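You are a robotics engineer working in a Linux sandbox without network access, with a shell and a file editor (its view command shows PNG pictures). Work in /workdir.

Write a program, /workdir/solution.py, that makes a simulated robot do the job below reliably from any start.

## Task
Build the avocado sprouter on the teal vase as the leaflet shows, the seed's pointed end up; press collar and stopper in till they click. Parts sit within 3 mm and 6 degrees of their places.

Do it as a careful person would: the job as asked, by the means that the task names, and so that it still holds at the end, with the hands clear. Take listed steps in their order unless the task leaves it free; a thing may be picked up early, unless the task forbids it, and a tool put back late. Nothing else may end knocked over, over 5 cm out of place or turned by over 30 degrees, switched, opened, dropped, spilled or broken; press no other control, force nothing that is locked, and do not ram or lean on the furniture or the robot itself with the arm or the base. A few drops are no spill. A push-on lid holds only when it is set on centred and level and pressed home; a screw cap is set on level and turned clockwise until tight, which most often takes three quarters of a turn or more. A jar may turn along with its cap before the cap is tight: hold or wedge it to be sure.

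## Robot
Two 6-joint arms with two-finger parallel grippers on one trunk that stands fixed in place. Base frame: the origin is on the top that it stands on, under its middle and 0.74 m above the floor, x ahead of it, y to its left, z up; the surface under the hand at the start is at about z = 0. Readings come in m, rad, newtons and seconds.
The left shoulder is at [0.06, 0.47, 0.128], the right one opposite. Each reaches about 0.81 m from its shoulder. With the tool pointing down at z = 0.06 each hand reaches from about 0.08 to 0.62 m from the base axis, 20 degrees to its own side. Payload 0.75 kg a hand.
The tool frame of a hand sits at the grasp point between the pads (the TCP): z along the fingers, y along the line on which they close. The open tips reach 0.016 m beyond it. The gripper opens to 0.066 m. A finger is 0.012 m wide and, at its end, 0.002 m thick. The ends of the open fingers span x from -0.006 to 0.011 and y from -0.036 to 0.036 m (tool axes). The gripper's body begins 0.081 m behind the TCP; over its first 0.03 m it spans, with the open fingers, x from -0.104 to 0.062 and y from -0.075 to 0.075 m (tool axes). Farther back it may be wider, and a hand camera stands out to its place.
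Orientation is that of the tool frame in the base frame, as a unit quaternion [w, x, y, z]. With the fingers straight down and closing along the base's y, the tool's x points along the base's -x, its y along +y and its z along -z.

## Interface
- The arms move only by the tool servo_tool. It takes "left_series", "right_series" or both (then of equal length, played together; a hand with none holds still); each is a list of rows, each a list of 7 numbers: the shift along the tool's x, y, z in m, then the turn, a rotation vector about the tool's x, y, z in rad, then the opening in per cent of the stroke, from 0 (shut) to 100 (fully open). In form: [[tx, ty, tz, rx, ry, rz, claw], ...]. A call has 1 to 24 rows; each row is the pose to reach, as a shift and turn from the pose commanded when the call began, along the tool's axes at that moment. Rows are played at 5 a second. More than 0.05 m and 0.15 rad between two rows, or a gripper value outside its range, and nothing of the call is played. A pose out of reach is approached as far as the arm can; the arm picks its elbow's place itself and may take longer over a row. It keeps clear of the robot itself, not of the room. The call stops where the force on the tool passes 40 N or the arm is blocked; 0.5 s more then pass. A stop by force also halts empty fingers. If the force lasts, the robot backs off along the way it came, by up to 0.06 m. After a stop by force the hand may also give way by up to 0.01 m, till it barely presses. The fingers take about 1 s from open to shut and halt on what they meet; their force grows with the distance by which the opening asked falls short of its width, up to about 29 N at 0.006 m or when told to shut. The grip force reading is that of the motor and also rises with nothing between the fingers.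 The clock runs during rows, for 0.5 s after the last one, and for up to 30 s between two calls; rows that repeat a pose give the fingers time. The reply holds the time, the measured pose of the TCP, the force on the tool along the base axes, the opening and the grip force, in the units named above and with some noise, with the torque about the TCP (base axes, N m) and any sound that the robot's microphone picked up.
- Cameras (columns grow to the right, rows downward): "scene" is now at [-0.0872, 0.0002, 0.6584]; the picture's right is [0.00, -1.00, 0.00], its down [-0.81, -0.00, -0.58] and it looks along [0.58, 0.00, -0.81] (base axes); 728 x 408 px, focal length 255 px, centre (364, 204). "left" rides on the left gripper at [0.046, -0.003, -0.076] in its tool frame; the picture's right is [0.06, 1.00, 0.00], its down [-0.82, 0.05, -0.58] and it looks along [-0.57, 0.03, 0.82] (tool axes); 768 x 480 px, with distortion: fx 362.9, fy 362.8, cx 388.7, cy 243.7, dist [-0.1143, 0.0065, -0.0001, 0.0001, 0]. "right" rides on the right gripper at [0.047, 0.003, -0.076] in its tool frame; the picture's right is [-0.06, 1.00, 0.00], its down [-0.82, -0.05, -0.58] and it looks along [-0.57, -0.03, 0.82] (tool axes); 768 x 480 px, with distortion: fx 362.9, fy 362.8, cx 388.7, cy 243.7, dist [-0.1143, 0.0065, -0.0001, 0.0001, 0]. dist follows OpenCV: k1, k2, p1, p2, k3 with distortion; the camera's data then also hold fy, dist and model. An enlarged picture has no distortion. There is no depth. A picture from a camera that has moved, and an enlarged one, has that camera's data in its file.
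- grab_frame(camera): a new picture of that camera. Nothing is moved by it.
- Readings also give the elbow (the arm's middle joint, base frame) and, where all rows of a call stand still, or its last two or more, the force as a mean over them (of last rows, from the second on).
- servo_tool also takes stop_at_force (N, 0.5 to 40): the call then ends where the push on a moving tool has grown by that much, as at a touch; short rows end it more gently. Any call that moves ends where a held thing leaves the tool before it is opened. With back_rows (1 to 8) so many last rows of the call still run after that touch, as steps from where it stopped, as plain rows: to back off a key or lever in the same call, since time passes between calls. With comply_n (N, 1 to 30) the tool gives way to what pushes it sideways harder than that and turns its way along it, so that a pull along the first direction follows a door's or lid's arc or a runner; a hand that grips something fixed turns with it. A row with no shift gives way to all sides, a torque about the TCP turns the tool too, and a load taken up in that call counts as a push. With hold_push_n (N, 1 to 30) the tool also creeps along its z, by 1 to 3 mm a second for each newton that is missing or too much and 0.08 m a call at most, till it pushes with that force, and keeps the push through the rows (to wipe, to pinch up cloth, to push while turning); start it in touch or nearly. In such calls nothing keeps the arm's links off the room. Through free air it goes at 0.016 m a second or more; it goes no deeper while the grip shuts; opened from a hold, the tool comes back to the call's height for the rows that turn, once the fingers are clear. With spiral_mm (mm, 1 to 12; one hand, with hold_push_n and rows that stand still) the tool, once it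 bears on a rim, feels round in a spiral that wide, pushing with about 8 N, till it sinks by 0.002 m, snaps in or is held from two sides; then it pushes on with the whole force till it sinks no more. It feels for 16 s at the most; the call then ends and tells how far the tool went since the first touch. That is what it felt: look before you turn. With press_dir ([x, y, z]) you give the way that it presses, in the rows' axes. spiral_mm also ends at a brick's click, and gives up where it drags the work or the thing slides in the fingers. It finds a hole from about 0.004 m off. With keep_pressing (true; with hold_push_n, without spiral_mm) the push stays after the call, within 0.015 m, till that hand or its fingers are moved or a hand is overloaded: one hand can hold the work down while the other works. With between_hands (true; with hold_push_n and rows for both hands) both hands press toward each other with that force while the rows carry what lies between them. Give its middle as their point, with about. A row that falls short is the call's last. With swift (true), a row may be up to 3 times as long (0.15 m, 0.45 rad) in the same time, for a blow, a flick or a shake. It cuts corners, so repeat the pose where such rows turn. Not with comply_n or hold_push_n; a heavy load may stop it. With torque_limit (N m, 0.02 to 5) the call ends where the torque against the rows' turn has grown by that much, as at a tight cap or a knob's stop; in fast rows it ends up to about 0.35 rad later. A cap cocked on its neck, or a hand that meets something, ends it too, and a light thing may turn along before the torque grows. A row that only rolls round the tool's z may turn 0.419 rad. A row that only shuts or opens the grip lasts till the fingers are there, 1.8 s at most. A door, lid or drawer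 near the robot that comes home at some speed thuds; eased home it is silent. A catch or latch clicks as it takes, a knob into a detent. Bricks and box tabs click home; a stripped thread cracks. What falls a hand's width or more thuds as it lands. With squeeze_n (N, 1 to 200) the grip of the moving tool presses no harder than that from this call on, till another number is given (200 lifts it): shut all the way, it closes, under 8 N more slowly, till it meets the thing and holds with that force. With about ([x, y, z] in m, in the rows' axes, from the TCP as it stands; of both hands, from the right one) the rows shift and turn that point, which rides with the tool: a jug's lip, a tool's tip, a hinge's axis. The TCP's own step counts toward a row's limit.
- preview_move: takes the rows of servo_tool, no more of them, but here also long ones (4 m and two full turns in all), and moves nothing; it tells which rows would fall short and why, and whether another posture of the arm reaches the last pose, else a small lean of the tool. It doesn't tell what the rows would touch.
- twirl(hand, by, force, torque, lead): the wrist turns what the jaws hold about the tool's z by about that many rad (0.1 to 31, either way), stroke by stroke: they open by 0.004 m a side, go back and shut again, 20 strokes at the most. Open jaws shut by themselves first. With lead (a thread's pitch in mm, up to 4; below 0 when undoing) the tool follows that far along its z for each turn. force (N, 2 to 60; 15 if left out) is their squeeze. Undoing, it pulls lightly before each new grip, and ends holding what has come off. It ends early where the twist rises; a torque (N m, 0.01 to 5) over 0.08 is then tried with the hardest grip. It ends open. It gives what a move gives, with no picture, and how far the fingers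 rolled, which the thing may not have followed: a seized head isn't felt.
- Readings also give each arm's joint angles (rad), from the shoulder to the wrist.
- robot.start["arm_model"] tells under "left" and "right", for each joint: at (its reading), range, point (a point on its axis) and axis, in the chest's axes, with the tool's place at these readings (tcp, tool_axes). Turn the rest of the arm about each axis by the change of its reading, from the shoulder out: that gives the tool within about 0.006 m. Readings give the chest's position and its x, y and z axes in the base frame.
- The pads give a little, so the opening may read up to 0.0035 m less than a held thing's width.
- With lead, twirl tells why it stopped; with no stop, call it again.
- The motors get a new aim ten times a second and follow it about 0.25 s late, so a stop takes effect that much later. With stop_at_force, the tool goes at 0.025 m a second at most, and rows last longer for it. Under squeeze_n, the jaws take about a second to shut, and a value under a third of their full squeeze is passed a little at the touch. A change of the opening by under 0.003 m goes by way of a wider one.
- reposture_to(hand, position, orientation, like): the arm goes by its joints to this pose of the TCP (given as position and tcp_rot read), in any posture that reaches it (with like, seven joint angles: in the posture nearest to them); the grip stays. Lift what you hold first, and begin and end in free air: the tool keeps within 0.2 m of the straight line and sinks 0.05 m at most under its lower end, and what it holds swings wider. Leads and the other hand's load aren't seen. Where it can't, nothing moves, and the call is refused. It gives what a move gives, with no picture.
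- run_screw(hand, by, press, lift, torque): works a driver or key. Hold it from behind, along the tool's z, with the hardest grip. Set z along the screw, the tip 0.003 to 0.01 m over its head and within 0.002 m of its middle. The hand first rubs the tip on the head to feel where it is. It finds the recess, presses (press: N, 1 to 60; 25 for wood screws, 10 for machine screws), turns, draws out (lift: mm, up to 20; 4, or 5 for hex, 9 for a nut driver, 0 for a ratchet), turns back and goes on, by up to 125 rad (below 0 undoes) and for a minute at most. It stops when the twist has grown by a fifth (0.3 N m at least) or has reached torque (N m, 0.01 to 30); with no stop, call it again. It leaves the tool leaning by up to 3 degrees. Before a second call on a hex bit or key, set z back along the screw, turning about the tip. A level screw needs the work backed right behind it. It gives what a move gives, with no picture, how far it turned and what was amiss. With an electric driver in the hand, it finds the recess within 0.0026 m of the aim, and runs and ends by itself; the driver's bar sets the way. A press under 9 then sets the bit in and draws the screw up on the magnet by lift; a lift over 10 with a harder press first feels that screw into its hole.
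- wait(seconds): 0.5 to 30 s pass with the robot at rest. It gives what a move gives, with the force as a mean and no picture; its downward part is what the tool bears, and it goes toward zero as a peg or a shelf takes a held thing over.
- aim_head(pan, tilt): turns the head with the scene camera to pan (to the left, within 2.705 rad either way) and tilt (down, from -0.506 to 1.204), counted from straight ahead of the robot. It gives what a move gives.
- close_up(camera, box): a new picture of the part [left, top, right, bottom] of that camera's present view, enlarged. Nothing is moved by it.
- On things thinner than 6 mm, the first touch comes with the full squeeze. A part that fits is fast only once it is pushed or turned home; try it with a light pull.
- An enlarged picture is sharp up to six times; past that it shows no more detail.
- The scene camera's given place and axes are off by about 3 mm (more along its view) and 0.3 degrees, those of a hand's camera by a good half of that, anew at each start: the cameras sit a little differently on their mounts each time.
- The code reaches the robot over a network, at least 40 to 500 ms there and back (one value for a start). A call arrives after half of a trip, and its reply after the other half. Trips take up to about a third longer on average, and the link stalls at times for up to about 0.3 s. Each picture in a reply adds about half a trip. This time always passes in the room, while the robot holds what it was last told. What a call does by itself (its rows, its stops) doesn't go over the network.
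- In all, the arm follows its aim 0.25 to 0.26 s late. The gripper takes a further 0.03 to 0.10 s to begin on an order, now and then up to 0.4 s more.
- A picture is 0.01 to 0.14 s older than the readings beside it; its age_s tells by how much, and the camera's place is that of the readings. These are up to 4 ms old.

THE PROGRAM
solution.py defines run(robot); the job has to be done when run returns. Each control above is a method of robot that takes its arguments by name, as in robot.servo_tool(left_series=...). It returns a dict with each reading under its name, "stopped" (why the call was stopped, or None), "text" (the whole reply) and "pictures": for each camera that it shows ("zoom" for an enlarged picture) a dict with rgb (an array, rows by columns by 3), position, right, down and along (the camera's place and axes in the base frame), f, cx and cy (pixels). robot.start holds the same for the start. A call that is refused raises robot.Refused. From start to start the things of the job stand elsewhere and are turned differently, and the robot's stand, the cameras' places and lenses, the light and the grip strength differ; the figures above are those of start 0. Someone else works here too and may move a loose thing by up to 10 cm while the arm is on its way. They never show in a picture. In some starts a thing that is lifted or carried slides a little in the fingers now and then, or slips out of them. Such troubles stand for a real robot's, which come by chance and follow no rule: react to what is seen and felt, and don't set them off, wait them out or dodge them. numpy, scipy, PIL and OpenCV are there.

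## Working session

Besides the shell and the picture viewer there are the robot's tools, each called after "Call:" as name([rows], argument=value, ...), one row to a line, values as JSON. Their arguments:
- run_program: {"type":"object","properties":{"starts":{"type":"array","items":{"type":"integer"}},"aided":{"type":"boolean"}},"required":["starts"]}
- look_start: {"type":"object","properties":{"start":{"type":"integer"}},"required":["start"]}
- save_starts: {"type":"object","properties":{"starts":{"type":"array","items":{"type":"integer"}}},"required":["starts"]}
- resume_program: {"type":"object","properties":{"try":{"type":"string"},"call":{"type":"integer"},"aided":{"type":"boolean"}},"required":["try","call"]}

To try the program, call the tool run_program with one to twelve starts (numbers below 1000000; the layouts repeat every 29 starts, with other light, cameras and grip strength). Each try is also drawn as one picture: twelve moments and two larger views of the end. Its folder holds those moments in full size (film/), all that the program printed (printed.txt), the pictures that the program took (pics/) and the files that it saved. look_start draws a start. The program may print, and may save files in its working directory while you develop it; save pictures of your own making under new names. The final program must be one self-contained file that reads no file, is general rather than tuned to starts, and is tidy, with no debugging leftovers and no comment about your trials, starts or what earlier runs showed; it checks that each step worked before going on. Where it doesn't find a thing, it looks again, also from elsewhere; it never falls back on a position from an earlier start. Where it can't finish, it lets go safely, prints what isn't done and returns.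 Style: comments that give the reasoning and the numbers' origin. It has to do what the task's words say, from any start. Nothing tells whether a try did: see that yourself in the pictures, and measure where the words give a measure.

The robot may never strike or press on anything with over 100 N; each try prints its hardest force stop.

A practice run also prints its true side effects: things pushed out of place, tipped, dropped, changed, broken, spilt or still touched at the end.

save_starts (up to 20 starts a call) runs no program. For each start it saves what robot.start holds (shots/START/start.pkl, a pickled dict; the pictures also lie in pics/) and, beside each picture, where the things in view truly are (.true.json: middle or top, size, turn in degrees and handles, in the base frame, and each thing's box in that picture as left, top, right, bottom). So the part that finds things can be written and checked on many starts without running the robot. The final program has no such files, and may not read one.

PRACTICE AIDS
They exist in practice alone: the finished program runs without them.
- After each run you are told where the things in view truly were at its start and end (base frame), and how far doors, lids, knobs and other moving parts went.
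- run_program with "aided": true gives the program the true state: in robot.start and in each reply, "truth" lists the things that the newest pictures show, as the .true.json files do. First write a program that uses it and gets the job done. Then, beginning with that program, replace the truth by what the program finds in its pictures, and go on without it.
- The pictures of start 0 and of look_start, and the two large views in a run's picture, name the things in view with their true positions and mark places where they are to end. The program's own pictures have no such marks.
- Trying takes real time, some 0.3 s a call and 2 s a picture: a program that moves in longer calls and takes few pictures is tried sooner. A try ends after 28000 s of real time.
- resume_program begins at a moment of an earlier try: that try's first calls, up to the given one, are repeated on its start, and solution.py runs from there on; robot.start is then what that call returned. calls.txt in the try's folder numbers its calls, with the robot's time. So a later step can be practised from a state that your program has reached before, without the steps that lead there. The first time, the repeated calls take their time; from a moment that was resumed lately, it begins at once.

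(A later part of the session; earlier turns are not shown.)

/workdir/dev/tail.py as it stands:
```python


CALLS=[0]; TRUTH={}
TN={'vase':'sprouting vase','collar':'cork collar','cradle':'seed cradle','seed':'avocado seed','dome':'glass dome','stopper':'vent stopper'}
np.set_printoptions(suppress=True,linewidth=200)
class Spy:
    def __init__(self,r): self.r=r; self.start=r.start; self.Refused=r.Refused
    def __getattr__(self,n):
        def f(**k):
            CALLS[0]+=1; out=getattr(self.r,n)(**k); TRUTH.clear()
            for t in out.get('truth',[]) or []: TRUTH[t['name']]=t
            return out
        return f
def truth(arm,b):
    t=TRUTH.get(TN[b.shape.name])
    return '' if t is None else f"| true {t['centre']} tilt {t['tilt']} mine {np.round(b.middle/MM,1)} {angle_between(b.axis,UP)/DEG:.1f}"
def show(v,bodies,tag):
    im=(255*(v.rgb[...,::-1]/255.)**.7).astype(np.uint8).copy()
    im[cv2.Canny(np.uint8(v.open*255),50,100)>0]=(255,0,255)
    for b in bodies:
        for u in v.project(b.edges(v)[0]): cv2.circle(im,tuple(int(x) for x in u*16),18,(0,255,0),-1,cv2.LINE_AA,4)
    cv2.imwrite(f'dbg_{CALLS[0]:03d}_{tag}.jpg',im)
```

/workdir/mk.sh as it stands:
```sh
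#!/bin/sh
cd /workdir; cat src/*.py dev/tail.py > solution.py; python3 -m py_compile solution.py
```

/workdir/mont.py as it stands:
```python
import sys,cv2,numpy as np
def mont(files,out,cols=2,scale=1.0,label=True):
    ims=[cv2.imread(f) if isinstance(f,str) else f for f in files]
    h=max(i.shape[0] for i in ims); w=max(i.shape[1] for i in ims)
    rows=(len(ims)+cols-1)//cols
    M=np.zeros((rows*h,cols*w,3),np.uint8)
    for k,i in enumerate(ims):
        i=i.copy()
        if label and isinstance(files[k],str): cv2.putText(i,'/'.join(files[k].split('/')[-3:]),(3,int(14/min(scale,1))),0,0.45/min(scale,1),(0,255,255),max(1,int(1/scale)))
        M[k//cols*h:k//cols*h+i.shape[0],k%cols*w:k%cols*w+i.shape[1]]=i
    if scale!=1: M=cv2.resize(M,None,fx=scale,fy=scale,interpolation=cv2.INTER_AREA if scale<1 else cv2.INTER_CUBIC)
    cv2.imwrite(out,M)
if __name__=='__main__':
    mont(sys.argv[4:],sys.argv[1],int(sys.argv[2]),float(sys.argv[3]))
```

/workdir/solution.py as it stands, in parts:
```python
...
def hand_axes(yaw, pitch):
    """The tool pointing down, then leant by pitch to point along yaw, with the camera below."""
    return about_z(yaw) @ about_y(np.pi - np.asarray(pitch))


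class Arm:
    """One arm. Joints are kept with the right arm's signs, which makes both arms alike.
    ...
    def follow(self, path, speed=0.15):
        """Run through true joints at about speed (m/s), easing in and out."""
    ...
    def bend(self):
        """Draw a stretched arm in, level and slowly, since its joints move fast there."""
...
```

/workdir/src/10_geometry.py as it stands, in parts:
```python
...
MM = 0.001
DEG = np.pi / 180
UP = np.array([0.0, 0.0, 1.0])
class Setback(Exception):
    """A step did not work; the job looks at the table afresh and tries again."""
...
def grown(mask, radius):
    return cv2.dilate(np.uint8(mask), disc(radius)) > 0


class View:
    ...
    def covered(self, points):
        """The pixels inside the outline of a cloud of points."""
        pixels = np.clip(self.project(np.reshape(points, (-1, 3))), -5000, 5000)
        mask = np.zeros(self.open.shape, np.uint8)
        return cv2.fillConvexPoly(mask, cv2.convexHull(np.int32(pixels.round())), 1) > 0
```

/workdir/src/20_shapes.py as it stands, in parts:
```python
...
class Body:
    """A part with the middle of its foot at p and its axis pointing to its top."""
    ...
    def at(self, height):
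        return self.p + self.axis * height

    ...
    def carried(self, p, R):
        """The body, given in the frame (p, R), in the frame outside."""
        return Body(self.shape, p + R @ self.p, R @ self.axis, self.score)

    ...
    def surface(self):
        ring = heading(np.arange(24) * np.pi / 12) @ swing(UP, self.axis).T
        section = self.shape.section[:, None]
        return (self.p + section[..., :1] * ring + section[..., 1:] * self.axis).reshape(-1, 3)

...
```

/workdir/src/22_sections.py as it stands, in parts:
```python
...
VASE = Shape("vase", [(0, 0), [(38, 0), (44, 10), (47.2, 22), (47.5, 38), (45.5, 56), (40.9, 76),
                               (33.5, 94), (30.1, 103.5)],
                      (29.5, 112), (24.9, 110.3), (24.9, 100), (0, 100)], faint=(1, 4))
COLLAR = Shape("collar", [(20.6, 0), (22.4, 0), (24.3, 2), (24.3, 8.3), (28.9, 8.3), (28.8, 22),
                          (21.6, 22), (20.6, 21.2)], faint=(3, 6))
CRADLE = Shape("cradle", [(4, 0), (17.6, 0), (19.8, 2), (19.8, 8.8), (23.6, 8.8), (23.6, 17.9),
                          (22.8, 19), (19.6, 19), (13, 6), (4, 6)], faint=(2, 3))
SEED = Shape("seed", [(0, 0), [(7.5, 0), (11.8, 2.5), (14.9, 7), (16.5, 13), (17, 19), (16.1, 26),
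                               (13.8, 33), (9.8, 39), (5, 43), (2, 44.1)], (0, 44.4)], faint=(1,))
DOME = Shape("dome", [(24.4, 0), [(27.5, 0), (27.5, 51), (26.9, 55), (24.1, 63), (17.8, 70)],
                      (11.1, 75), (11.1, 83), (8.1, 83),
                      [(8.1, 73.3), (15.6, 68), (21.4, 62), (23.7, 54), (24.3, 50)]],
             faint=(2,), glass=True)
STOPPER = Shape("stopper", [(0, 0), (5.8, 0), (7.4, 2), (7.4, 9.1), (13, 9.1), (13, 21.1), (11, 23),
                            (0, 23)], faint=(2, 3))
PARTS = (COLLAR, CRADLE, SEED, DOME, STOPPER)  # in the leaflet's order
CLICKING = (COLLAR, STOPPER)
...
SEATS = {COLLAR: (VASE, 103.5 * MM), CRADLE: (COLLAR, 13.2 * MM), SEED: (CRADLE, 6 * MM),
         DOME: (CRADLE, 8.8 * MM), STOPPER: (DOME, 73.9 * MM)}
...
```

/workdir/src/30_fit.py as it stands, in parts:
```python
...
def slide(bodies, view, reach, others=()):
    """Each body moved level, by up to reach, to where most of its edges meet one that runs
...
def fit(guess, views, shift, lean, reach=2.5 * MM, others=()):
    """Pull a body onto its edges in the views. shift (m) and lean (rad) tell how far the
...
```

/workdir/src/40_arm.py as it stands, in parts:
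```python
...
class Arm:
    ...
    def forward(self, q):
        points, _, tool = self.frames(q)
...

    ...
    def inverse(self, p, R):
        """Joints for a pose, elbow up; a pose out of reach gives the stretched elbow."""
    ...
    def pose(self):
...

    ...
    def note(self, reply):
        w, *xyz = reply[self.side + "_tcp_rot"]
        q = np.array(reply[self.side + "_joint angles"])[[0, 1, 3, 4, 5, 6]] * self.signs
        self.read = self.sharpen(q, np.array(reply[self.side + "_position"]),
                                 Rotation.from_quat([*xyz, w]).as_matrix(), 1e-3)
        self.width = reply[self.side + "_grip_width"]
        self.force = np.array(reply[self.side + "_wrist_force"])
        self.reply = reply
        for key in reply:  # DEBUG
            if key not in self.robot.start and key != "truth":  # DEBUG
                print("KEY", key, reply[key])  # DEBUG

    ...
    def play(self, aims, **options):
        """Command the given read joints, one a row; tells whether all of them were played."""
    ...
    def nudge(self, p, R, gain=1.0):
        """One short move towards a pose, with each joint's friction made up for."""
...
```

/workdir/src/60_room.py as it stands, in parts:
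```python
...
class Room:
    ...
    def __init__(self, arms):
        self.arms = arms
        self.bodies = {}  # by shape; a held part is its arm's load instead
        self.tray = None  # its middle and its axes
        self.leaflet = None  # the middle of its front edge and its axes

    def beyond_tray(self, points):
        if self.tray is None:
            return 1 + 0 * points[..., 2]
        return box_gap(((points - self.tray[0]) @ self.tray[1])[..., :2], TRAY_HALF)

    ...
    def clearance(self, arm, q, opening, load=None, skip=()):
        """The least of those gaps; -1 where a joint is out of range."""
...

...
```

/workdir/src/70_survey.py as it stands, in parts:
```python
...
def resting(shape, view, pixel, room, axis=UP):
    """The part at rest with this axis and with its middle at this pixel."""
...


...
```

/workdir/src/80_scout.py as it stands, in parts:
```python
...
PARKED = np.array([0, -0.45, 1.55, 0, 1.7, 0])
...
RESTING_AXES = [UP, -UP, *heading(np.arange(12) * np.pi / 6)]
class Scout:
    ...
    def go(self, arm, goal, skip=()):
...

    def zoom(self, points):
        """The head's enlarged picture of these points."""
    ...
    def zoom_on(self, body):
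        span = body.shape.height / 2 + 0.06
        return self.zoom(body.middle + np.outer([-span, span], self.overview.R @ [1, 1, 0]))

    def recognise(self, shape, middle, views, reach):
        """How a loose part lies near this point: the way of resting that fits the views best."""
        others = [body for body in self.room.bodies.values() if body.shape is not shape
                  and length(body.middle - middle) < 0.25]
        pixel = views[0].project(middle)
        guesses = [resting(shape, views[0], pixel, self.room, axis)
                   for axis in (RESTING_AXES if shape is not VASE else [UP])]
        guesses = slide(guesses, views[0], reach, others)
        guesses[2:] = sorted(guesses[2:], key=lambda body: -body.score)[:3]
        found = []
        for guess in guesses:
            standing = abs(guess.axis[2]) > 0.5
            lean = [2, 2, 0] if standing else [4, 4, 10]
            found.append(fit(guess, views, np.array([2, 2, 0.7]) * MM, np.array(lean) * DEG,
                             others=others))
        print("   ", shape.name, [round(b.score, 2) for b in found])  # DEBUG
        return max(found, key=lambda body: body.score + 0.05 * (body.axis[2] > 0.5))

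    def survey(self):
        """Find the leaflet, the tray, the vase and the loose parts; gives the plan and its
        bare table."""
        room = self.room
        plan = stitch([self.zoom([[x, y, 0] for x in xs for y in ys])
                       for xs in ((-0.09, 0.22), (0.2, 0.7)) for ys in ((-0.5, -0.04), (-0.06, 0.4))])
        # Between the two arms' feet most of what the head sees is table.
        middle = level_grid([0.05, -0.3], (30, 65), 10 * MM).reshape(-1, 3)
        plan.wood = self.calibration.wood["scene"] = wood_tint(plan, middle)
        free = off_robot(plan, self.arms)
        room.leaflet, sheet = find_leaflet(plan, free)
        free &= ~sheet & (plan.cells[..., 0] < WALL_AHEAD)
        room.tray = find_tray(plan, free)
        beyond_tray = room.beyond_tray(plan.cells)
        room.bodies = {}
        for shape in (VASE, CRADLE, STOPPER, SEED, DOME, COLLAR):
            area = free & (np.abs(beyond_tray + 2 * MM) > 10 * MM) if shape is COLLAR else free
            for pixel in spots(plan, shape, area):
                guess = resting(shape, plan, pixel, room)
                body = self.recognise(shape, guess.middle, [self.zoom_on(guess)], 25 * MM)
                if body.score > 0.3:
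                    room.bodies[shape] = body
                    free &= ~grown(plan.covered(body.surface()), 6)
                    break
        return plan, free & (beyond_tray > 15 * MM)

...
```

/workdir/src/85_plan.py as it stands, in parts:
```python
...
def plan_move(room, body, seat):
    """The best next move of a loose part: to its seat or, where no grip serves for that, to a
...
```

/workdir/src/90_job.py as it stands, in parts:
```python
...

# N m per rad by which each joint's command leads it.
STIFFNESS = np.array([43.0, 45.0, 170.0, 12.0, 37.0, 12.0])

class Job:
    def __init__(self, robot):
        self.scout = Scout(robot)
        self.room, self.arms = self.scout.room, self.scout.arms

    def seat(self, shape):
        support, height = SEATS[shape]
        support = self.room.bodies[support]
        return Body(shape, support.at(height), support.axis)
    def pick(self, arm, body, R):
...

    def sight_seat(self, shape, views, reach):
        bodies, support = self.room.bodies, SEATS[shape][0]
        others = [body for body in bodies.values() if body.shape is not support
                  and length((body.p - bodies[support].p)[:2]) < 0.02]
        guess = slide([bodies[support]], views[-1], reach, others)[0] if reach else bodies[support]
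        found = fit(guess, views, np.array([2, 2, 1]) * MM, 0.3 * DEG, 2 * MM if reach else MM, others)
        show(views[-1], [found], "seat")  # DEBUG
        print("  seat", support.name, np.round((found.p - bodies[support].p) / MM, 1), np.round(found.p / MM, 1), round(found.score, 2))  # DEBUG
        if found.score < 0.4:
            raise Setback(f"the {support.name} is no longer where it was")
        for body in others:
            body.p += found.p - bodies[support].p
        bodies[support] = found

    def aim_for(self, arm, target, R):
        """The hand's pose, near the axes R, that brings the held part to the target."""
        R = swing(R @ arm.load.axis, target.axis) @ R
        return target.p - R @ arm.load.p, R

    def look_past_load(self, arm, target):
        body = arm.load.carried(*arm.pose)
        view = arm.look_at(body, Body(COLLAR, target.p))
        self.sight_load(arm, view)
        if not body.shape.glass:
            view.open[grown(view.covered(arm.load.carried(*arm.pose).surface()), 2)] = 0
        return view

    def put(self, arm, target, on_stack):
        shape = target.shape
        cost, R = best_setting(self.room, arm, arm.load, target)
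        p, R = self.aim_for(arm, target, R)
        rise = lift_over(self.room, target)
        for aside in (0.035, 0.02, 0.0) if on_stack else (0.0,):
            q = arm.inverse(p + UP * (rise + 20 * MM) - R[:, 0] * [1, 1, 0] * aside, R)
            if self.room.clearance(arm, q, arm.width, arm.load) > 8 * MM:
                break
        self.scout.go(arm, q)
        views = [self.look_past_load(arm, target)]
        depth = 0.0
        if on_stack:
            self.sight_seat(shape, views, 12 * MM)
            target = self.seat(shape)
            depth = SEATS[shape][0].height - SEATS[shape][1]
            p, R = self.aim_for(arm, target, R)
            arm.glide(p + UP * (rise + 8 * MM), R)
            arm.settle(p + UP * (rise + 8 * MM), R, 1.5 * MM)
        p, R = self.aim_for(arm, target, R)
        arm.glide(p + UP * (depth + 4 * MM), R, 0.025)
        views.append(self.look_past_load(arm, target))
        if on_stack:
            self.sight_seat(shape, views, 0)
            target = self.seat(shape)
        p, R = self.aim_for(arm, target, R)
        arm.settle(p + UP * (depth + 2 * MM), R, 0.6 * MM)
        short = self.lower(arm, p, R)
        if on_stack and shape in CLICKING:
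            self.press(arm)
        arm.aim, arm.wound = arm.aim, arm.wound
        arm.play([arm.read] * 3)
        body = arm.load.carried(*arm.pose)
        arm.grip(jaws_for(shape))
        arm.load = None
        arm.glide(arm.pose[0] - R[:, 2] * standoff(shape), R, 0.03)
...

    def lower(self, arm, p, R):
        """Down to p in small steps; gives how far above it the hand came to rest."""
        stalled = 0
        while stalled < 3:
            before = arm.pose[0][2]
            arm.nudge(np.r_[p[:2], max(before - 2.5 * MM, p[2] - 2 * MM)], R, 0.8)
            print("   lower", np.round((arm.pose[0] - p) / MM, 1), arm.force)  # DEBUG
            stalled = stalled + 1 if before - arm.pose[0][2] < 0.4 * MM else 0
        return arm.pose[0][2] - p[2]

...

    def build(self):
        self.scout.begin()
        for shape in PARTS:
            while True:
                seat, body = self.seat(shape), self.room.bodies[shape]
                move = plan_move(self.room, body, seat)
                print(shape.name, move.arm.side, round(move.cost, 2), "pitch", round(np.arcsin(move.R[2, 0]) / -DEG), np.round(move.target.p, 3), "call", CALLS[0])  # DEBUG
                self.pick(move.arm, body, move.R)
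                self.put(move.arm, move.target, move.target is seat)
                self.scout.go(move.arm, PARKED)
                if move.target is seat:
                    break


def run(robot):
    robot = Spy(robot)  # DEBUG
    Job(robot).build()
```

```bash
cd /workdir && cat >> src/22_sections.py <<'E'


class Pile:
    """The vase with some parts in their seats, as one shape."""
    name, radius, height = VASE.name, VASE.radius, VASE.height

    def __init__(self, parts):
        self.members = {VASE: Body(VASE, np.zeros(3))}
        for shape in parts:
            support, height = SEATS[shape]
            self.members[shape] = Body(shape, self.members[support].at(height))
        self.section = np.concatenate([shape.section + body.p[1:]
                                       for shape, body in self.members.items()])

    def edges(self, eye):
        found = [(body.p, *shape.edges(eye - body.p)) for shape, body in self.members.items()]
        return (np.concatenate([p + points for p, points, _ in found]),
                np.concatenate([across for _, _, across in found]))

    def hides(self, points, eye):
        return np.any([body.hides(points, eye) for body in self.members.values()], 0)
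E
python3 - <<'E'
s=open('/workdir/src/80_scout.py').read()
a=s.index("        room.bodies = {}\n"); b=s.index("        return plan, free &")
s=s[:a]+'''        room.bodies = {}
        for shape in (VASE, CRADLE, STOPPER, SEED, DOME, COLLAR):
            area = free & (np.abs(beyond_tray + 2 * MM) > 10 * MM) if shape is COLLAR else free
            for pixel in spots(plan, shape, area) if shape not in room.built else ():
                guess = resting(Pile(room.built) if shape is VASE else shape, plan, pixel, room)
                body = self.recognise(guess.shape, guess.middle, [self.zoom_on(guess)], 25 * MM)
                if body.score > 0.45:
                    room.enter(body)
                    free &= ~grown(plan.covered(body.surface()), 6)
                    break
'''+s[b:]
s=s.replace("(RESTING_AXES if shape is not VASE else [UP])","(RESTING_AXES if shape in PARTS else [UP])")
s=s.replace('''        span = body.shape.height / 2 + 0.06
        return self.zoom(body.middle + np.outer([-span, span], self.overview.R @ [1, 1, 0]))''','''        margin = self.overview.R @ [0.045, 0.045, 0]
        return self.zoom(np.r_[body.surface() - margin, body.surface() + margin])''')
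open('/workdir/src/80_scout.py','w').write(s)
s=open('/workdir/src/60_room.py').read()
s=s.replace('''        self.tray = None  #''','''        self.built = []  # the parts that are on the vase
        self.tray = None  #''')
s=s.replace('''    def beyond_tray(''','''    def enter(self, body):
        """Note where a part is or, for a pile, all of its members."""
        if isinstance(body.shape, Pile):
            for shape, member in body.shape.members.items():
                self.bodies[shape] = Body(shape, body.at(member.p[2]))
        else:
            self.bodies[body.shape] = body

    def beyond_tray(''')
open('/workdir/src/60_room.py','w').write(s)
s=open('/workdir/src/90_job.py').read()
a=s.index("    def sight_seat("); b=s.index("    def aim_for")
s=s[:a]+'''    def sight_seat(self, shape, views, reach):
        """Find the pile, and then within its play the part that this one goes on."""
        room, support = self.room, SEATS[shape][0]
        pile, = slide([Body(Pile(room.built), room.bodies[VASE].p * [1, 1, 0])], views[0], reach)
        pile = fit(pile, views, np.array([2, 2, 1]) * MM, 0.15 * DEG, 1.5 * MM)
        show(views[-1], [pile], "seat")  # DEBUG
        if pile.score < 0.4:
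            raise Setback("the vase is no longer where it was")
        room.enter(pile)
        others = [room.bodies[member] for member in pile.shape.members if member is not support]
        found = fit(room.bodies[support], views, np.array([0.6, 0.6, 0.2]) * MM, 0.15 * DEG, MM, others)
        print("  seat", support.name, np.round(pile.p / MM, 1), round(pile.score, 2), np.round((found.p - room.bodies[support].p) / MM, 1), round(found.score, 2), truth(None, found))  # DEBUG
        room.enter(found)

'''+s[b:]
s=s.replace("self.sight_seat(shape, views, 0)","self.sight_seat(shape, views, 2 * MM)")
a=s.index("        for shape in PARTS:\n            while True"); b=s.index("def run(")
s=s[:a]+'''        setbacks = 0
        while len(self.room.built) < len(PARTS) and setbacks < 3:
            shape = PARTS[len(self.room.built)]
            try:
                seat, body = self.seat(shape), self.room.bodies[shape]
                move = plan_move(self.room, body, seat)
                print(shape.name, move.arm.side, round(move.cost, 2), "pitch", round(np.arcsin(move.R[2, 0]) / -DEG), np.round(move.target.p, 3), "call", CALLS[0])  # DEBUG
                self.pick(move.arm, body, move.R)
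                self.put(move.arm, move.target, move.target is seat)
                if move.target is seat:
                    self.room.built.append(shape)
                self.scout.go(move.arm, PARKED)
            except Setback as setback:
                print("Setback:", setback)
                setbacks += 1
                for arm in self.arms:
                    self.scout.go(arm, PARKED)
                self.scout.survey()


'''+s[b:]
open('/workdir/src/90_job.py','w').write(s)
s=open('/workdir/src/40_arm.py').read()
s=s.replace('''and key != "truth":''','''and key != "truth" and "allow" not in key and "mean" not in key:''')
open('/workdir/src/40_arm.py','w').write(s)
E
./mk.sh
```

```text
(no output)
```

Call:
run_program(starts=[31], aided=true)

```text
start 31: the program crashed; ended at 167 s after 91 calls; force stops 1, the hardest at 40 N; side effects: sp vase is still touched; sp collar is still touched; picture: runs/013_start31/film.png
truly, at the start (base frame, m): sprouting vase middle [0.204, 0.077, 0.056], turned 73.0 degrees; seed cradle middle [0.184, -0.033, 0.01], turned -63.0 degrees; avocado seed middle [0.417, -0.289, 0.022], turned 138.0 degrees; glass dome middle [0.246, -0.398, 0.042], turned 156.0 degrees; cork collar middle [0.257, -0.22, 0.016], turned 124.0 degrees; vent stopper middle [0.101, -0.18, 0.012], turned -116.0 degrees; sprouter leaflet middle [0.504, 0.031, 0.133], turned -93.0 degrees; sprouter parts tray middle [0.222, -0.22, 0.007], turned -90.0 degrees
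truly, at the end (base frame, m): sprouting vase middle [0.204, 0.078, 0.056], turned 73.0 degrees; seed cradle middle [0.184, -0.033, 0.01], turned -63.0 degrees; glass dome middle [0.246, -0.398, 0.042], turned 156.0 degrees; cork collar middle [0.204, 0.078, 0.115], turned 153.0 degrees; vent stopper middle [0.101, -0.18, 0.012], turned -116.0 degrees; sprouter leaflet middle [0.504, 0.031, 0.133], turned -93.0 degrees; sprouter parts tray middle [0.222, -0.22, 0.007], turned -90.0 degrees
03, 0.078, 0.13] tilt 0 mine [204.6  78.7 129.7] 0.1
  seat vase [205.7  76.9   0.1] 0.74 [-0.  0.  0.] 0.74 | true [0.204, 0.077, 0.056] tilt 0 mine [205.6  76.9  56.1] 0.0
   lower [ 0.1 -0.3  9.7] [-0.7  1.9  2.4]
   lower [-0.2 -1.4  7.3] [0.4 1.1 2.6]
   lower [-0.2  0.2  5.2] [0.7 3.2 2.8]
   lower [ 1.5 -0.3  4.4] [1.1 2.1 3.3]
   lower [ 1.3 -0.3  3.8] [-0.9 -4.9  3.9]
   lower [ 1.2 -0.3  3.6] [ 0.7 -0.3  7.3]
KEY heard snap
   lower [ 1.1 -0.5 -0.6] [1.9 2.5 9.6]
   lower [ 1.4  0.2 -0.5] [ 1.2  1.9 11.1]
   lower [ 1.   0.2 -0.6] [1.1 1.9 9.3]
   lower [ 0.9  0.2 -0.6] [ 2.2  2.1 11.8]
   press 2 [-0.3 -0.7 -0.3] [ -3.8 -10.3   4.4] [ 0. -1.  2.  0.  2.  1.]
   press 4 [-0.3 -0.4 -0.3] [ -4.1 -14.3  17.3] [ 0.  1. -1. -0.  3.  3.]
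   press 6 [-0.2  0.2 -2.6] [ -3.8 -17.2  23.6] [ -0.  10. -11.   3.  13.   0.]
KEY stops so far 1, the hardest at 40 N
KEY stopped in row 2 (right hand) the force on the tool passed its limit at 40 N (the readings are from after the stop); the commanded pose is now the measured one
STOP stopped in row 2 (right hand): the force on the tool passed its limit at 40 N (the readings are from after the stop); the commanded pose is now the measured one []
   press 8 [-0.1  0.5 -2.5] [1.3 3.2 3.8] [ -0.  10. -12.   2.  11.   0.]
Traceback (most recent call last):
  File "solution.py", line 1638, in run
    Job(robot).build()
    ~~~~~~~~~~~~~~~~^^
  File "solution.py", line 1624, in build
    self.put(move.arm, move.target, move.target is seat)
    ~~~~~~~~^^^^^^^^^^^^^^^^^^^^^^^^^^^^^^^^^^^^^^^^^^^^
  File "solution.py", line 1580, in put
    self.press(arm)
    ~~~~~~~~~~^^^^^
  File "solution.py", line 1609, in press
    arm.play([start + lead * force] * 2)
    ~~~~~~~~^^^^^^^^^^^^^^^^^^^^^^^^^^^^
  File "solution.py", line 590, in play
    reply = self.robot.servo_tool(**{self.side + "_series": self.rows(batch)}, **options)
  File "solution.py", line 1648, in f
    CALLS[0]+=1; out=getattr(self.r,n)(**k); TRUTH.clear()
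                     ~~~~~~~~~~~~~~~~~^^^^^
Refused: row 1 steps farther than a row can; nothing moved
```

```bash
cd /workdir; sed -n '/Setback/,$p' runs/013_start31/printed.txt | sed -n '14,26p'; python3 mont.py /tmp/v/a.png 3 0.62 $(ls runs/013_start31/dbg* | tail -6)
```

```text
(no output)
```

View /tmp/v/a.png

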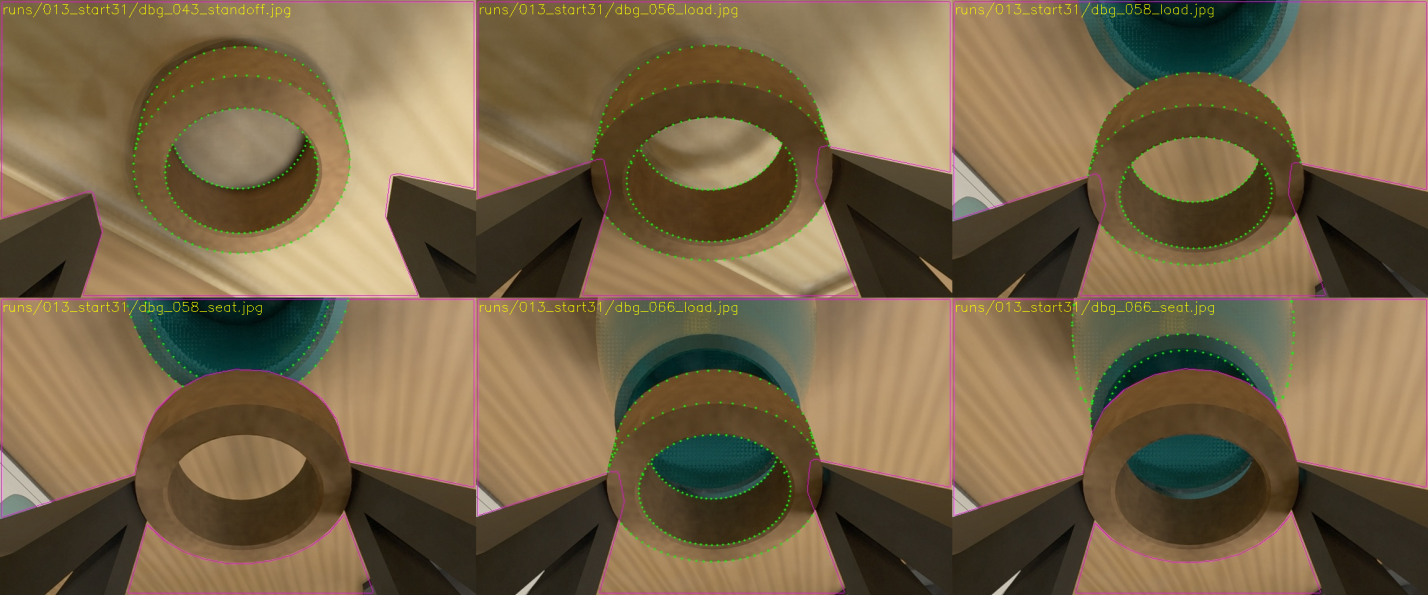

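```bash
cd /workdir && python3 - <<'E'
s=open('/workdir/src/90_job.py').read()
a=s.index("# N m per rad"); b=s.index("class Job")
s=s[:a]+s[b:]
a=s.index("        for aside in"); b=s.index("        self.scout.go(arm, q)")
s=s[:a]+'''        # The hand first stands a little beyond the seat, so that the camera sees past the part.
        hover = p + UP * (rise + 15 * MM)
        aside = np.clip(0.024 - (target.p + UP * rise - hover) @ R[:, 0], 0, 0.035) * on_stack
        for share in (1, 0.5, 0):
            q = arm.inverse(hover - R[:, 0] * [1, 1, 0] * aside * share, R)
            if self.room.clearance(arm, q, arm.width, arm.load) > 8 * MM:
                break
'''+s[b:]
a=s.index("        short = self.lower"); b=s.index("        body = arm.load.carried(*arm.pose)\n        arm.grip")
s=s[:a]+'''        short = self.lower(arm, p, R, on_stack and shape in CLICKING)
        arm.play([arm.read] * 3)
'''+s[b:]
a=s.index("    def lower("); b=s.index("    def build")
s=s[:a]+'''    def lower(self, arm, p, R, click):
        """Down to p in small steps; gives how far above it the hand came to rest."""
        stalled = 0
        while stalled < (10 if click else 2):
            before = arm.pose[0][2]
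            arm.nudge(np.r_[p[:2], before - 2.5 * MM], R, 0.8)
            print("   lower", np.round((arm.pose[0] - p) / MM, 1), arm.force, np.round((arm.forward(arm.aim)[0] - arm.forward(arm.read)[0]) / MM, 1))  # DEBUG
            stalled = stalled + 1 if before - arm.pose[0][2] < 0.6 * MM else 0
            if "snap" in arm.reply.get("heard", "") or arm.pose[0][2] < p[2] - 3 * MM:
                break
        return arm.pose[0][2] - p[2]

'''+s[b:]
open('/workdir/src/90_job.py','w').write(s)
E
./mk.sh
```

```text
(no output)
```

Call:
run_program(starts=[31,37], aided=true)

```text
start 31: the program ran to its end; ended at 440 s after 246 calls; force stops 0; side effects: none; picture: runs/014_start31/film.png
truly, at the start (base frame, m): sprouting vase middle [0.204, 0.077, 0.056], turned 73.0 degrees; seed cradle middle [0.184, -0.033, 0.01], turned -63.0 degrees; avocado seed middle [0.417, -0.289, 0.022], turned 138.0 degrees; glass dome middle [0.246, -0.398, 0.042], turned 156.0 degrees; cork collar middle [0.257, -0.22, 0.016], turned 124.0 degrees; vent stopper middle [0.101, -0.18, 0.012], turned -116.0 degrees; sprouter leaflet middle [0.504, 0.031, 0.133], turned -93.0 degrees; sprouter parts tray middle [0.222, -0.22, 0.007], turned -90.0 degrees
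truly, at the end (base frame, m): sprouting vase middle [0.204, 0.077, 0.056], turned 73.0 degrees; seed cradle middle [0.205, 0.078, 0.126], turned -74.0 degrees; avocado seed middle [0.205, 0.079, 0.145], turned -175.0 degrees; glass dome middle [0.206, 0.077, 0.167], turned 130.0 degrees; cork collar middle [0.204, 0.077, 0.115], turned 154.0 degrees; vent stopper middle [0.206, 0.077, 0.211], turned -44.0 degrees

dome right 1.05 pitch 25 [0.207 0.077 0.125] call 168
learn right 0.8 15 moved [-1.4  0.6  0.2] [-0.09 -0.29 -0.07] rms 1.41
    dome [0.74, 0.12, 0.22, 0.32, 0.18]
  arrive [-0.4  0.4 -1.3]
  width 0.0542 32.8
  load [ 1.2 -0.8 -0.5] [ 0.3 -0.3 -0.1] 0.65 | true [0.244, -0.398, 0.058] tilt 1 mine [ 239.4 -399.6   58.1] 0.5
  load [ 0.2 -0.  -0.2] [-0.  0.  0.] 0.64 | true [0.203, 0.081, 0.209] tilt 2 mine [205.5  79.1 209.5] 2.2
  seat cradle [206.9  77.6  -0.1] 0.67 [ 0.3 -0.8 -0. ] 0.71 | true [0.205, 0.078, 0.126] tilt 0 mine [207.1  76.9 126.1] 0.0
  load [0. 0. 0.] [ 0.  0. -0.] 0.65 | true [0.204, 0.08, 0.186] tilt 0 mine [207.1  78.1 185.8] 0.1
  seat cradle [207.1  76.6  -0.2] 0.59 [ 0.2 -0.5 -0. ] 0.59 | true [0.205, 0.078, 0.126] tilt 0 mine [207.2  76.2 125.9] 0.0
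   lower [-0.2  1.3 14.3] [-0.5 -0.5  1.5] [-2.5  1.1 -8.5]
   lower [-1.1  1.3 12.8] [0.6 3.6 0.5] [-1.2 -0.9 -1.8]
   lower [-1.2  0.7  9.8] [1.6 8.2 4.1] [-0.1 -1.4 -0.5]
   lower [-1.2  0.6  9.7] [-0.1  6.1  4.9] [ 1.  -1.4 -6.5]
KEY heard pop
   lower [-1.2  1.2  9.4] [0.2 4.6 9.3] [  2.1  -2.1 -12.7]
KEY heard snap
  set [ 0.7 -0.9 -0.1] [0.1 0.3] 0.7 | true [0.205, 0.077, 0.167] tilt 0 mine [207.9  75.5 166.6] 0.3
  direct 1.31
stopper left 1.31 pitch 25 [0.208 0.076 0.199] call 207
learn left 0.89 14 moved [ 1.4  0.6 -0.2] [ 0.08 -0.11 -0.04] rms 1.38
    stopper [0.89, 0.28, 0.47, 0.44, 0.34]
  arrive [-1.7 -0.7 -3. ]
  width 0.0242 33.3
  load [-0.6 -0.2  0.4] [-0.1  0.3  0. ] 0.94 | true [0.102, -0.179, 0.02] tilt 1 mine [ 102.3 -178.3   20.8] 0.7
  load [ 1.4 -0.1  1.9] [ 0.1  0.5 -0. ] 0.87 | true [0.212, 0.081, 0.24] tilt 1 mine [215.8  77.9 239.8] 1.6
  seat dome [208.4  73.9  -0. ] 0.68 [ 0.2 -0.1  0. ] 0.61 | true [0.205, 0.077, 0.167] tilt 0 mine [208.9  73.7 167. ] 0.1
  load [-0.1 -0.   0.1] [-0. -0.  0.] 0.83 | true [0.207, 0.077, 0.224] tilt 1 mine [210.4  74.1 223.7] 0.4
  seat dome [208.2  74.4  -0.4] 0.69 [ 0.2 -0.1 -0. ] 0.62 | true [0.205, 0.077, 0.167] tilt 0 mine [208.9  74.  166.6] 0.1
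   lower [-0.4  0.4  6.9] [ 1.8 -8.3  1.7] [-0.7  1.3  4.6]
   lower [-0.9 -0.   6.3] [ 0.7 -1.6  4.7] [ 0.5 -0.1 -2.8]
   lower [-0.6 -0.1  4.7] [ 0.3 -2.5  3.5] [ 0.9 -0.  -3.2]
   lower [-0.5 -0.2  3.3] [-0.3 -1.4  3.5] [ 1.3  0.2 -3.8]
   lower [-0.7 -0.5  1. ] [ 0.3 -1.1  3.8] [ 1.9  0.7 -3.5]
KEY heard snap
   lower [ 0.  -0.1 -0.1] [0.  1.9 3.4] [ 1.7  0.7 -4.4]
  set [ 0.2 -0.   0.3] [ 0.2 -0.1] 0.88 | true [0.206, 0.077, 0.211] tilt 0 mine [209.3  73.9 210.8] 0.2

start 37: the program ran to its end; ended at 387 s after 230 calls; force stops 0; side effects: none; picture: runs/014_start37/film.png
truly, at the start (base frame, m): sprouting vase middle [0.307, 0.086, 0.056], turned 20.0 degrees; seed cradle middle [0.174, -0.227, 0.01], turned 148.0 degrees; avocado seed middle [0.309, -0.307, 0.022], turned 51.0 degrees; glass dome middle [0.291, -0.241, 0.047], turned 90.0 degrees; cork collar middle [0.361, -0.154, 0.016], turned 130.0 degrees; vent stopper middle [0.172, -0.128, 0.012], turned 29.0 degrees; sprouter parts tray middle [0.322, -0.17, 0.007], turned -90.0 degrees; sprouter leaflet middle [0.582, -0.107, 0.133], turned -97.0 degrees
truly, at the end (base frame, m): sprouting vase middle [0.307, 0.086, 0.056], turned 20.0 degrees; seed cradle middle [0.307, 0.086, 0.126], turned -137.0 degrees; avocado seed middle [0.308, 0.086, 0.145], turned 18.0 degrees; glass dome middle [0.308, 0.086, 0.167], turned 30.0 degrees; cork collar middle [0.307, 0.086, 0.115], turned 104.0 degrees; vent stopper middle [0.308, 0.086, 0.211], turned 105.0 degrees
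.24, 0.064] tilt 0 mine [ 290.9 -241.    64.6] 0.7
  load [ 0.1 -0.   0.3] [-0.   0.5  0. ] 0.65 | true [0.309, 0.086, 0.219] tilt 2 mine [307.2  85.8 218.7] 1.4
  seat cradle [305.2  86.2   0.1] 0.93 [-0.1  0.2  0. ] 0.8 | true [0.307, 0.086, 0.126] tilt 0 mine [305.2  86.4 126.3] 0.0
  load [-0.   0.   0.1] [ 0.  0. -0.] 0.67 | true [0.306, 0.087, 0.182] tilt 0 mine [304.6  86.8 181.8] 0.2
  seat cradle [305.  86.   0.] 0.81 [-0.1 -0.  -0.1] 0.64 | true [0.307, 0.086, 0.126] tilt 0 mine [305.   85.9 126.1] 0.0
   lower [ 0.1 -0.2 14.9] [-2.3 -8.  -3.6] [  3.3   0.6 -14.4]
   lower [ 0.6  1.1 15.1] [0.9 0.3 2.4] [  2.7  -0.7 -16.6]
   lower [ 0.7 -0.  13.1] [1.3 3.4 1.7] [  2.2  -0.8 -13.7]
   lower [ 0.7 -0.1 10.6] [2.  4.7 1.8] [  1.2  -0.5 -13.2]
   lower [ 0.7 -0.1 10.5] [0.9 2.6 1.4] [  0.6  -0.6 -13.4]
   lower [ 0.8 -0.6  5.4] [2.6 6.9 1.3] [-0.1 -0.3 -8.1]
   lower [ 0.9 -0.3  5.4] [1.5 3.2 0.8] [ -0.9  -0.2 -10. ]
   lower [ 0.4 -0.4  0.2] [3.3 8.  1.7] [-1.2  0.2 -6.8]
   lower [ 0.5 -0.   0.2] [3.  5.8 2. ] [-1.6  0.1 -9.1]
   lower [0.7 0.3 0.1] [0.7 0.1 0.5] [ -2.2   0.  -14.3]
  set [ 0.9  1.  -0.5] [0.1 0.3] 0.71 | true [0.308, 0.087, 0.167] tilt 0 mine [306.   87.1 166.5] 0.3
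  direct 1.09
stopper left 1.09 pitch 25 [0.306 0.087 0.199] call 187
learn left 0.77 16 moved [0.1 0.3 0. ] [ 0.05 -0.    0.01] rms 0.41
    stopper [0.87, 0.31, 0.43, 0.42, 0.4]
  arrive [-0.2 -1.7  1.6]
  width 0.0245 32.4
  load [ 2.2  0.8 -0.9] [ 1.3  0.3 -0.6] 0.95 | true [0.173, -0.128, 0.025] tilt 2 mine [ 172.9 -128.3   25.2] 1.8
  load [ 0.1  0.  -0.1] [-0.1  0.2  0. ] 0.85 | true [0.313, 0.088, 0.239] tilt 1 mine [309.9  89.2 238.4] 1.3
  seat dome [303.8  87.8  -0.4] 0.77 [ 0.1  0.1 -0. ] 0.68 | true [0.308, 0.087, 0.167] tilt 0 mine [304.3  87.9 166.6] 0.1
  load [-0.  0.  0.] [-0.1 -0.   0.1] 0.87 | true [0.308, 0.088, 0.223] tilt 1 mine [304.8  89.2 223. ] 0.3
  seat dome [303.9  87.8  -0.5] 0.77 [ 0.1  0.2 -0. ] 0.69 | true [0.308, 0.087, 0.167] tilt 0 mine [304.5  88.  166.5] 0.2
   lower [-0.2 -0.1  9.1] [ 2.4 -6.   3.2] [-0.5 -0.3 -1.3]
   lower [-0.1 -0.3  8.3] [ 2.3 -6.2  3.8] [-0.4  0.  -2.2]
   lower [-0.1 -0.3  6. ] [ 1.4 -5.9  2.2] [-0.3  0.3 -1.9]
   lower [-0.8  0.2  3.2] [ 3.1 -6.6  3. ] [ 0.4  0.1 -1.1]
   lower [-0.6 -0.4  1.6] [ 1.6 -7.1  2.4] [ 0.8  0.5 -1.5]
KEY heard snap
   lower [-0.2 -0.1 -0.2] [ 1.3 -7.7  4.8] [ 0.9  0.5 -1.7]
  set [ 1.  -0.6  0.2] [ 0.1 -0.2] 0.92 | true [0.308, 0.086, 0.211] tilt 0 mine [305.6  87.3 210.6] 0.2
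```

```bash
cd /workdir; sed -n '/direct/,/^dome/p' runs/014_start31/printed.txt | cut -c1-150 | grep -v "load"; grep learn runs/014_start31/printed.txt | head -8
```

```text
  direct 1.17
collar right 1.17 pitch 18 [0.207 0.077 0.103] call 40
learn right 0.92 14 moved [-1.5 -1.2 -1. ] [ 0.15  0.09 -0.12] rms 1.55
    collar [0.89, 0.49, 0.28, 0.29, 0.23]
  arrive [-0.8 -1.7 -0.7]
  width 0.0567 32.6
  seat vase [207.1  76.2   0. ] 0.83 [0. 0. 0.] 0.83 | true [0.204, 0.077, 0.056] tilt 0 mine [207.1  76.2  56. ] 0.0
  seat vase [207.1  76.1  -0. ] 0.73 [ 0. -0.  0.] 0.73 | true [0.204, 0.077, 0.056] tilt 0 mine [207.1  76.1  56. ] 0.1
   lower [-0.7  0.8  9.4] [-0.3  1.5  2. ] [ 1.4 -1.5 -3.6]
   lower [-0.6  0.   6.7] [1.  4.2 4. ] [ 1.9 -1.4 -2.8]
   lower [ 0.4 -0.6  5.9] [0.8 2.4 2.6] [ 1.2 -1.4 -6. ]
   lower [ 0.6 -0.8  5. ] [0.9 1.3 3.2] [ 0.7 -0.7 -7.2]
   lower [ 0.9 -0.9  4.5] [-0.9 -5.4  3.1] [-0.2 -0.2 -9.1]
   lower [ 1.  -0.8  1.1] [ 0.2 -3.9  2.6] [-1.1  0.4 -7.7]
KEY heard snap
   lower [1.1 0.5 0.8] [0.8 4.  8.6] [-1.9 -0.3 -3.5]
  set [0.1 0.2 0.3] [0.1 0.1] 0.92 | true [0.204, 0.077, 0.115] tilt 0 mine [207.2  76.3 114.7] 0.2
  direct 0.9
cradle left 0.9 pitch 10 [0.207 0.076 0.117] call 85
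learn left 0.88 22 moved [ 0.1  0.  -0. ] [ 0.    0.   -0.01] rms 1.47
    cradle [0.94, 0.26, 0.33, 0.31, 0.3]
  arrive [ 0.5 -1.7 -0.5]
  width 0.0454 32.3
  seat collar [208.7  75.9   0.2] 0.87 [-0.  0. -0.] 0.87 | true [0.204, 0.077, 0.115] tilt 0 mine [208.6  75.9 114.7] 0.0
  seat collar [208.8  75.8   0.3] 0.86 [-0. -0.  0.] 0.86 | true [0.204, 0.077, 0.115] tilt 0 mine [208.7  75.6 114.8] 0.0
   lower [ 2.  -0.9 10.7] [ 0.5 -0.2  1.7] [-2.2  0.4 -7.1]
   lower [0.1 0.4 7.7] [ 1.2 -1.3  2.5] [-1.9 -0.2 -6. ]
   lower [-0.1 -0.7  5.9] [-0.5 -0.1  2. ] [-1.6 -0.1 -6.1]
   lower [ 0.4 -0.7  4.6] [ 0.7 -1.2  3.2] [-1.9  0.5 -7. ]
   lower [ 0.3 -0.5  2.8] [ 0.8 -0.2  1.8] [-2.1  0.9 -7.1]
   lower [ 0.4 -0.4  2. ] [ 1.7 -2.4  4.3] [-2.4  1.3 -8.3]
   lower [ 0.7  0.  -0.5] [ 2.  -2.4  2.8] [-3.   1.2 -7.9]
   lower [ 0.7  0.  -1. ] [ 1.3 -3.   7.4] [-3.5  1.3 -9.4]
   lower [ 1.  -0.  -1.2] [0.5 0.1 8.9] [ -4.4   1.3 -11.2]
  set [ 0.2  0.8 -0.5] [ 0.3 -0.3] 0.95 | true [0.205, 0.078, 0.126] tilt 0 mine [209.   76.3 126. ] 0.4
  direct 1.02
seed right 1.02 pitch 18 [0.209 0.076 0.123] call 127
learn right 0.95 26 moved [-0.5 -0.2 -0. ] [ 0.05 -0.03 -0.03] rms 1.4
    seed [0.97, 0.48, 0.71, 0.55, 0.6]
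  arrive [-0.6 -0.4 -0.9]
  width 0.0312 33.0
  seat cradle [207.2  77.   -0.3] 0.83 [-0.  0. -0.] 0.86 | true [0.205, 0.078, 0.126] tilt 0 mine [207.1  77.1 125.9] 0.0
  seat cradle [207.1  76.7  -0.2] 0.76 [ 0.   0.2 -0.1] 0.75 | true [0.205, 0.078, 0.126] tilt 0 mine [207.2  77.  125.8] 0.0
   lower [ 0.5  0.5 13.9] [1.7 5.4 2.6] [ 0.3 -0.6 -6.1]
   lower [ 0.6 -1.2 13.1] [ 0.7 -0.2 -0.5] [-0.5 -0.4 -8.5]
   lower [ 0.3 -0.4 12.1] [0.4 3.  1.9] [-0.6  0.3 -9.2]
   lower [ 0.5 -0.3 11.1] [0.7 3.8 2.6] [ -0.9   0.4 -10.4]
   lower [ 0.5 -1.   7.1] [-0.4 -4.3 -1.5] [-1.4  1.  -9.1]
   lower [ 0.6 -0.5  7.1] [0.1 1.6 2.8] [ -2.1   0.6 -12.3]
   lower [-0.1  0.5  5.4] [-0.5  2.1  2.4] [ -1.9  -0.  -12.7]
   lower [-0.5  0.4  2.9] [1.1 2.2 2.3] [ -1.4  -0.4 -12.2]
   lower [-0.2  0.2  0. ] [0.6 1.8 2.2] [ -1.   -0.6 -12.1]
   lower [-0.3  0.2 -2.1] [-0.4 -0.6  3.3] [ -0.7  -0.8 -12.5]
   lower [-0.   1.5 -2.1] [ 0.4  5.2 10. ] [ -0.7  -2.3 -14.6]
   lower [-0.   1.6 -2.1] [1.8 6.4 9.7] [ -0.8  -3.9 -16.7]
  set [-0.7  0.4  0.6] [0.  0.2] 0.97 | true [0.204, 0.08, 0.145] tilt 0 mine [206.5  77.5 145.1] 0.2
  direct 1.05
dome right 1.05 pitch 25 [0.207 0.077 0.125] call 168
  direct 1.31
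stopper left 1.31 pitch 25 [0.208 0.076 0.199] call 207
learn left 0.89 14 moved [ 1.4  0.6 -0.2] [ 0.08 -0.11 -0.04] rms 1.38
    stopper [0.89, 0.28, 0.47, 0.44, 0.34]
  arrive [-1.7 -0.7 -3. ]
  width 0.0242 33.3
  seat dome [208.4  73.9  -0. ] 0.68 [ 0.2 -0.1  0. ] 0.61 | true [0.205, 0.077, 0.167] tilt 0 mine [208.9  73.7 167. ] 0.1
  seat dome [208.2  74.4  -0.4] 0.69 [ 0.2 -0.1 -0. ] 0.62 | true [0.205, 0.077, 0.167] tilt 0 mine [208.9  74.  166.6] 0.1
   lower [-0.4  0.4  6.9] [ 1.8 -8.3  1.7] [-0.7  1.3  4.6]
   lower [-0.9 -0.   6.3] [ 0.7 -1.6  4.7] [ 0.5 -0.1 -2.8]
   lower [-0.6 -0.1  4.7] [ 0.3 -2.5  3.5] [ 0.9 -0.  -3.2]
   lower [-0.5 -0.2  3.3] [-0.3 -1.4  3.5] [ 1.3  0.2 -3.8]
   lower [-0.7 -0.5  1. ] [ 0.3 -1.1  3.8] [ 1.9  0.7 -3.5]
KEY heard snap
   lower [ 0.  -0.1 -0.1] [0.  1.9 3.4] [ 1.7  0.7 -4.4]
  set [ 0.2 -0.   0.3] [ 0.2 -0.1] 0.88 | true [0.206, 0.077, 0.211] tilt 0 mine [209.3  73.9 210.8] 0.2
learn left 0.38 12 
learn left 0.95 39 moved [ -7.2 -12.7  -2.8] [-2.46 -0.93 -4.18] rms 0.15
learn left 0.94 35 moved [ 7.7 -1.1  2.3] [-0.76 -0.62 -0.28] rms 0.18
learn left 0.94 24 moved [ 3.8  2.9 -1.2] [ 0.19 -0.2  -0.12] rms 0.24
learn right 0.9 22 moved [14.5 -4.4 -0.6] [-0.63  0.5   0.17] rms 0.28
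learn right 0.95 30 moved [-14.7   2.9   1.4] [-1.65  0.11 -0.19] rms 0.72
learn right 0.81 23 moved [1.9 1.3 4.2] [-0.11 -1.15  0.18] rms 1.55
learn right 0.92 17 moved [ 0.7  1.3 -2.8] [ 0.07  0.11 -0.08] rms 1.58
```

View /workdir/runs/014_start31/film.png

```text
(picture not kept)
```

```bash
cd /workdir && cat > dev/e7.py <<'E'

import pickle
def run(robot):
    a=Arm(robot,'right'); b=Arm(robot,'left'); b.bend(); b.follow([b.joints+[0,-.3,0,0,0,0],PARKED]); a.bend(); log=[]
    p0=np.array([.25,.02,.25]); R=hand_axes(1.2,.4); rng=np.random.default_rng(0)
    def rec(tag): log.append((tag,a.aim.copy(),a.read.copy(),{k:v for k,v in a.reply.items() if k.startswith('right') or k=='clock'}))
    for tag,step,opt,n in (('0.2',.2,{},2),('0.6',.6,{},2),('1.5',1.5,{},2),('5',5,{},2),('20',20,{},4),('5f',5,dict(stop_at_force=40),2),('5n',5,{},10)):
        a.follow([a.inverse(p0+UP*.02,R)]); a.follow([a.inverse(p0,R)]); rec('s')
        for k in range(24):
            p,Q=a.forward(a.aim); a.play([a.inverse(p+UP*step*MM*(-1)**k*min(1,(i+1)/(n-1)),Q) for i in range(n)],**opt); rec(tag)
    a.follow([a.inverse(p0+UP*.02,R)]); rec('s')
    for k in range(120):
        t=p0+UP*abs(k%16-8)*2.5*MM; a.nudge(t,R,.8); rec('n'); log[-1][3]['t']=t
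    pickle.dump(log,open('log.pkl','wb'))
E
cat src/*.py dev/e7.py > solution.py
```

```text
(no output)
```

Call:
run_program(starts=[32], aided=true)

```text
start 32: the program ran to its end; ended at 390 s after 305 calls; force stops 0; side effects: none; picture: runs/015_start32/film.png
truly, at the start (base frame, m): sprouting vase middle [0.288, 0.074, 0.056], turned 81.0 degrees; seed cradle middle [0.4, -0.029, 0.011], turned 40.0 degrees; avocado seed middle [0.113, -0.314, 0.022], turned 135.0 degrees; glass dome middle [0.188, -0.062, 0.042], turned 55.0 degrees; cork collar middle [0.372, -0.258, 0.016], turned 96.0 degrees; vent stopper middle [0.377, 0.149, 0.012], turned -173.0 degrees; sprouter parts tray middle [0.322, -0.17, 0.007], turned -90.0 degrees; sprouter leaflet middle [0.59, -0.091, 0.133], turned -90.0 degrees
truly, at the end (base frame, m): sprouting vase middle [0.288, 0.074, 0.056], turned 81.0 degrees; seed cradle middle [0.4, -0.029, 0.011], turned 40.0 degrees; avocado seed middle [0.113, -0.314, 0.022], turned 135.0 degrees; glass dome middle [0.188, -0.062, 0.042], turned 55.0 degrees; cork collar middle [0.372, -0.258, 0.016], turned 96.0 degrees; vent stopper middle [0.377, 0.149, 0.012], turned -173.0 degrees; sprouter parts tray middle [0.322, -0.17, 0.007], turned -90.0 degrees; sprouter leaflet middle [0.59, -0.091, 0.133], turned -90.0 degrees
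```

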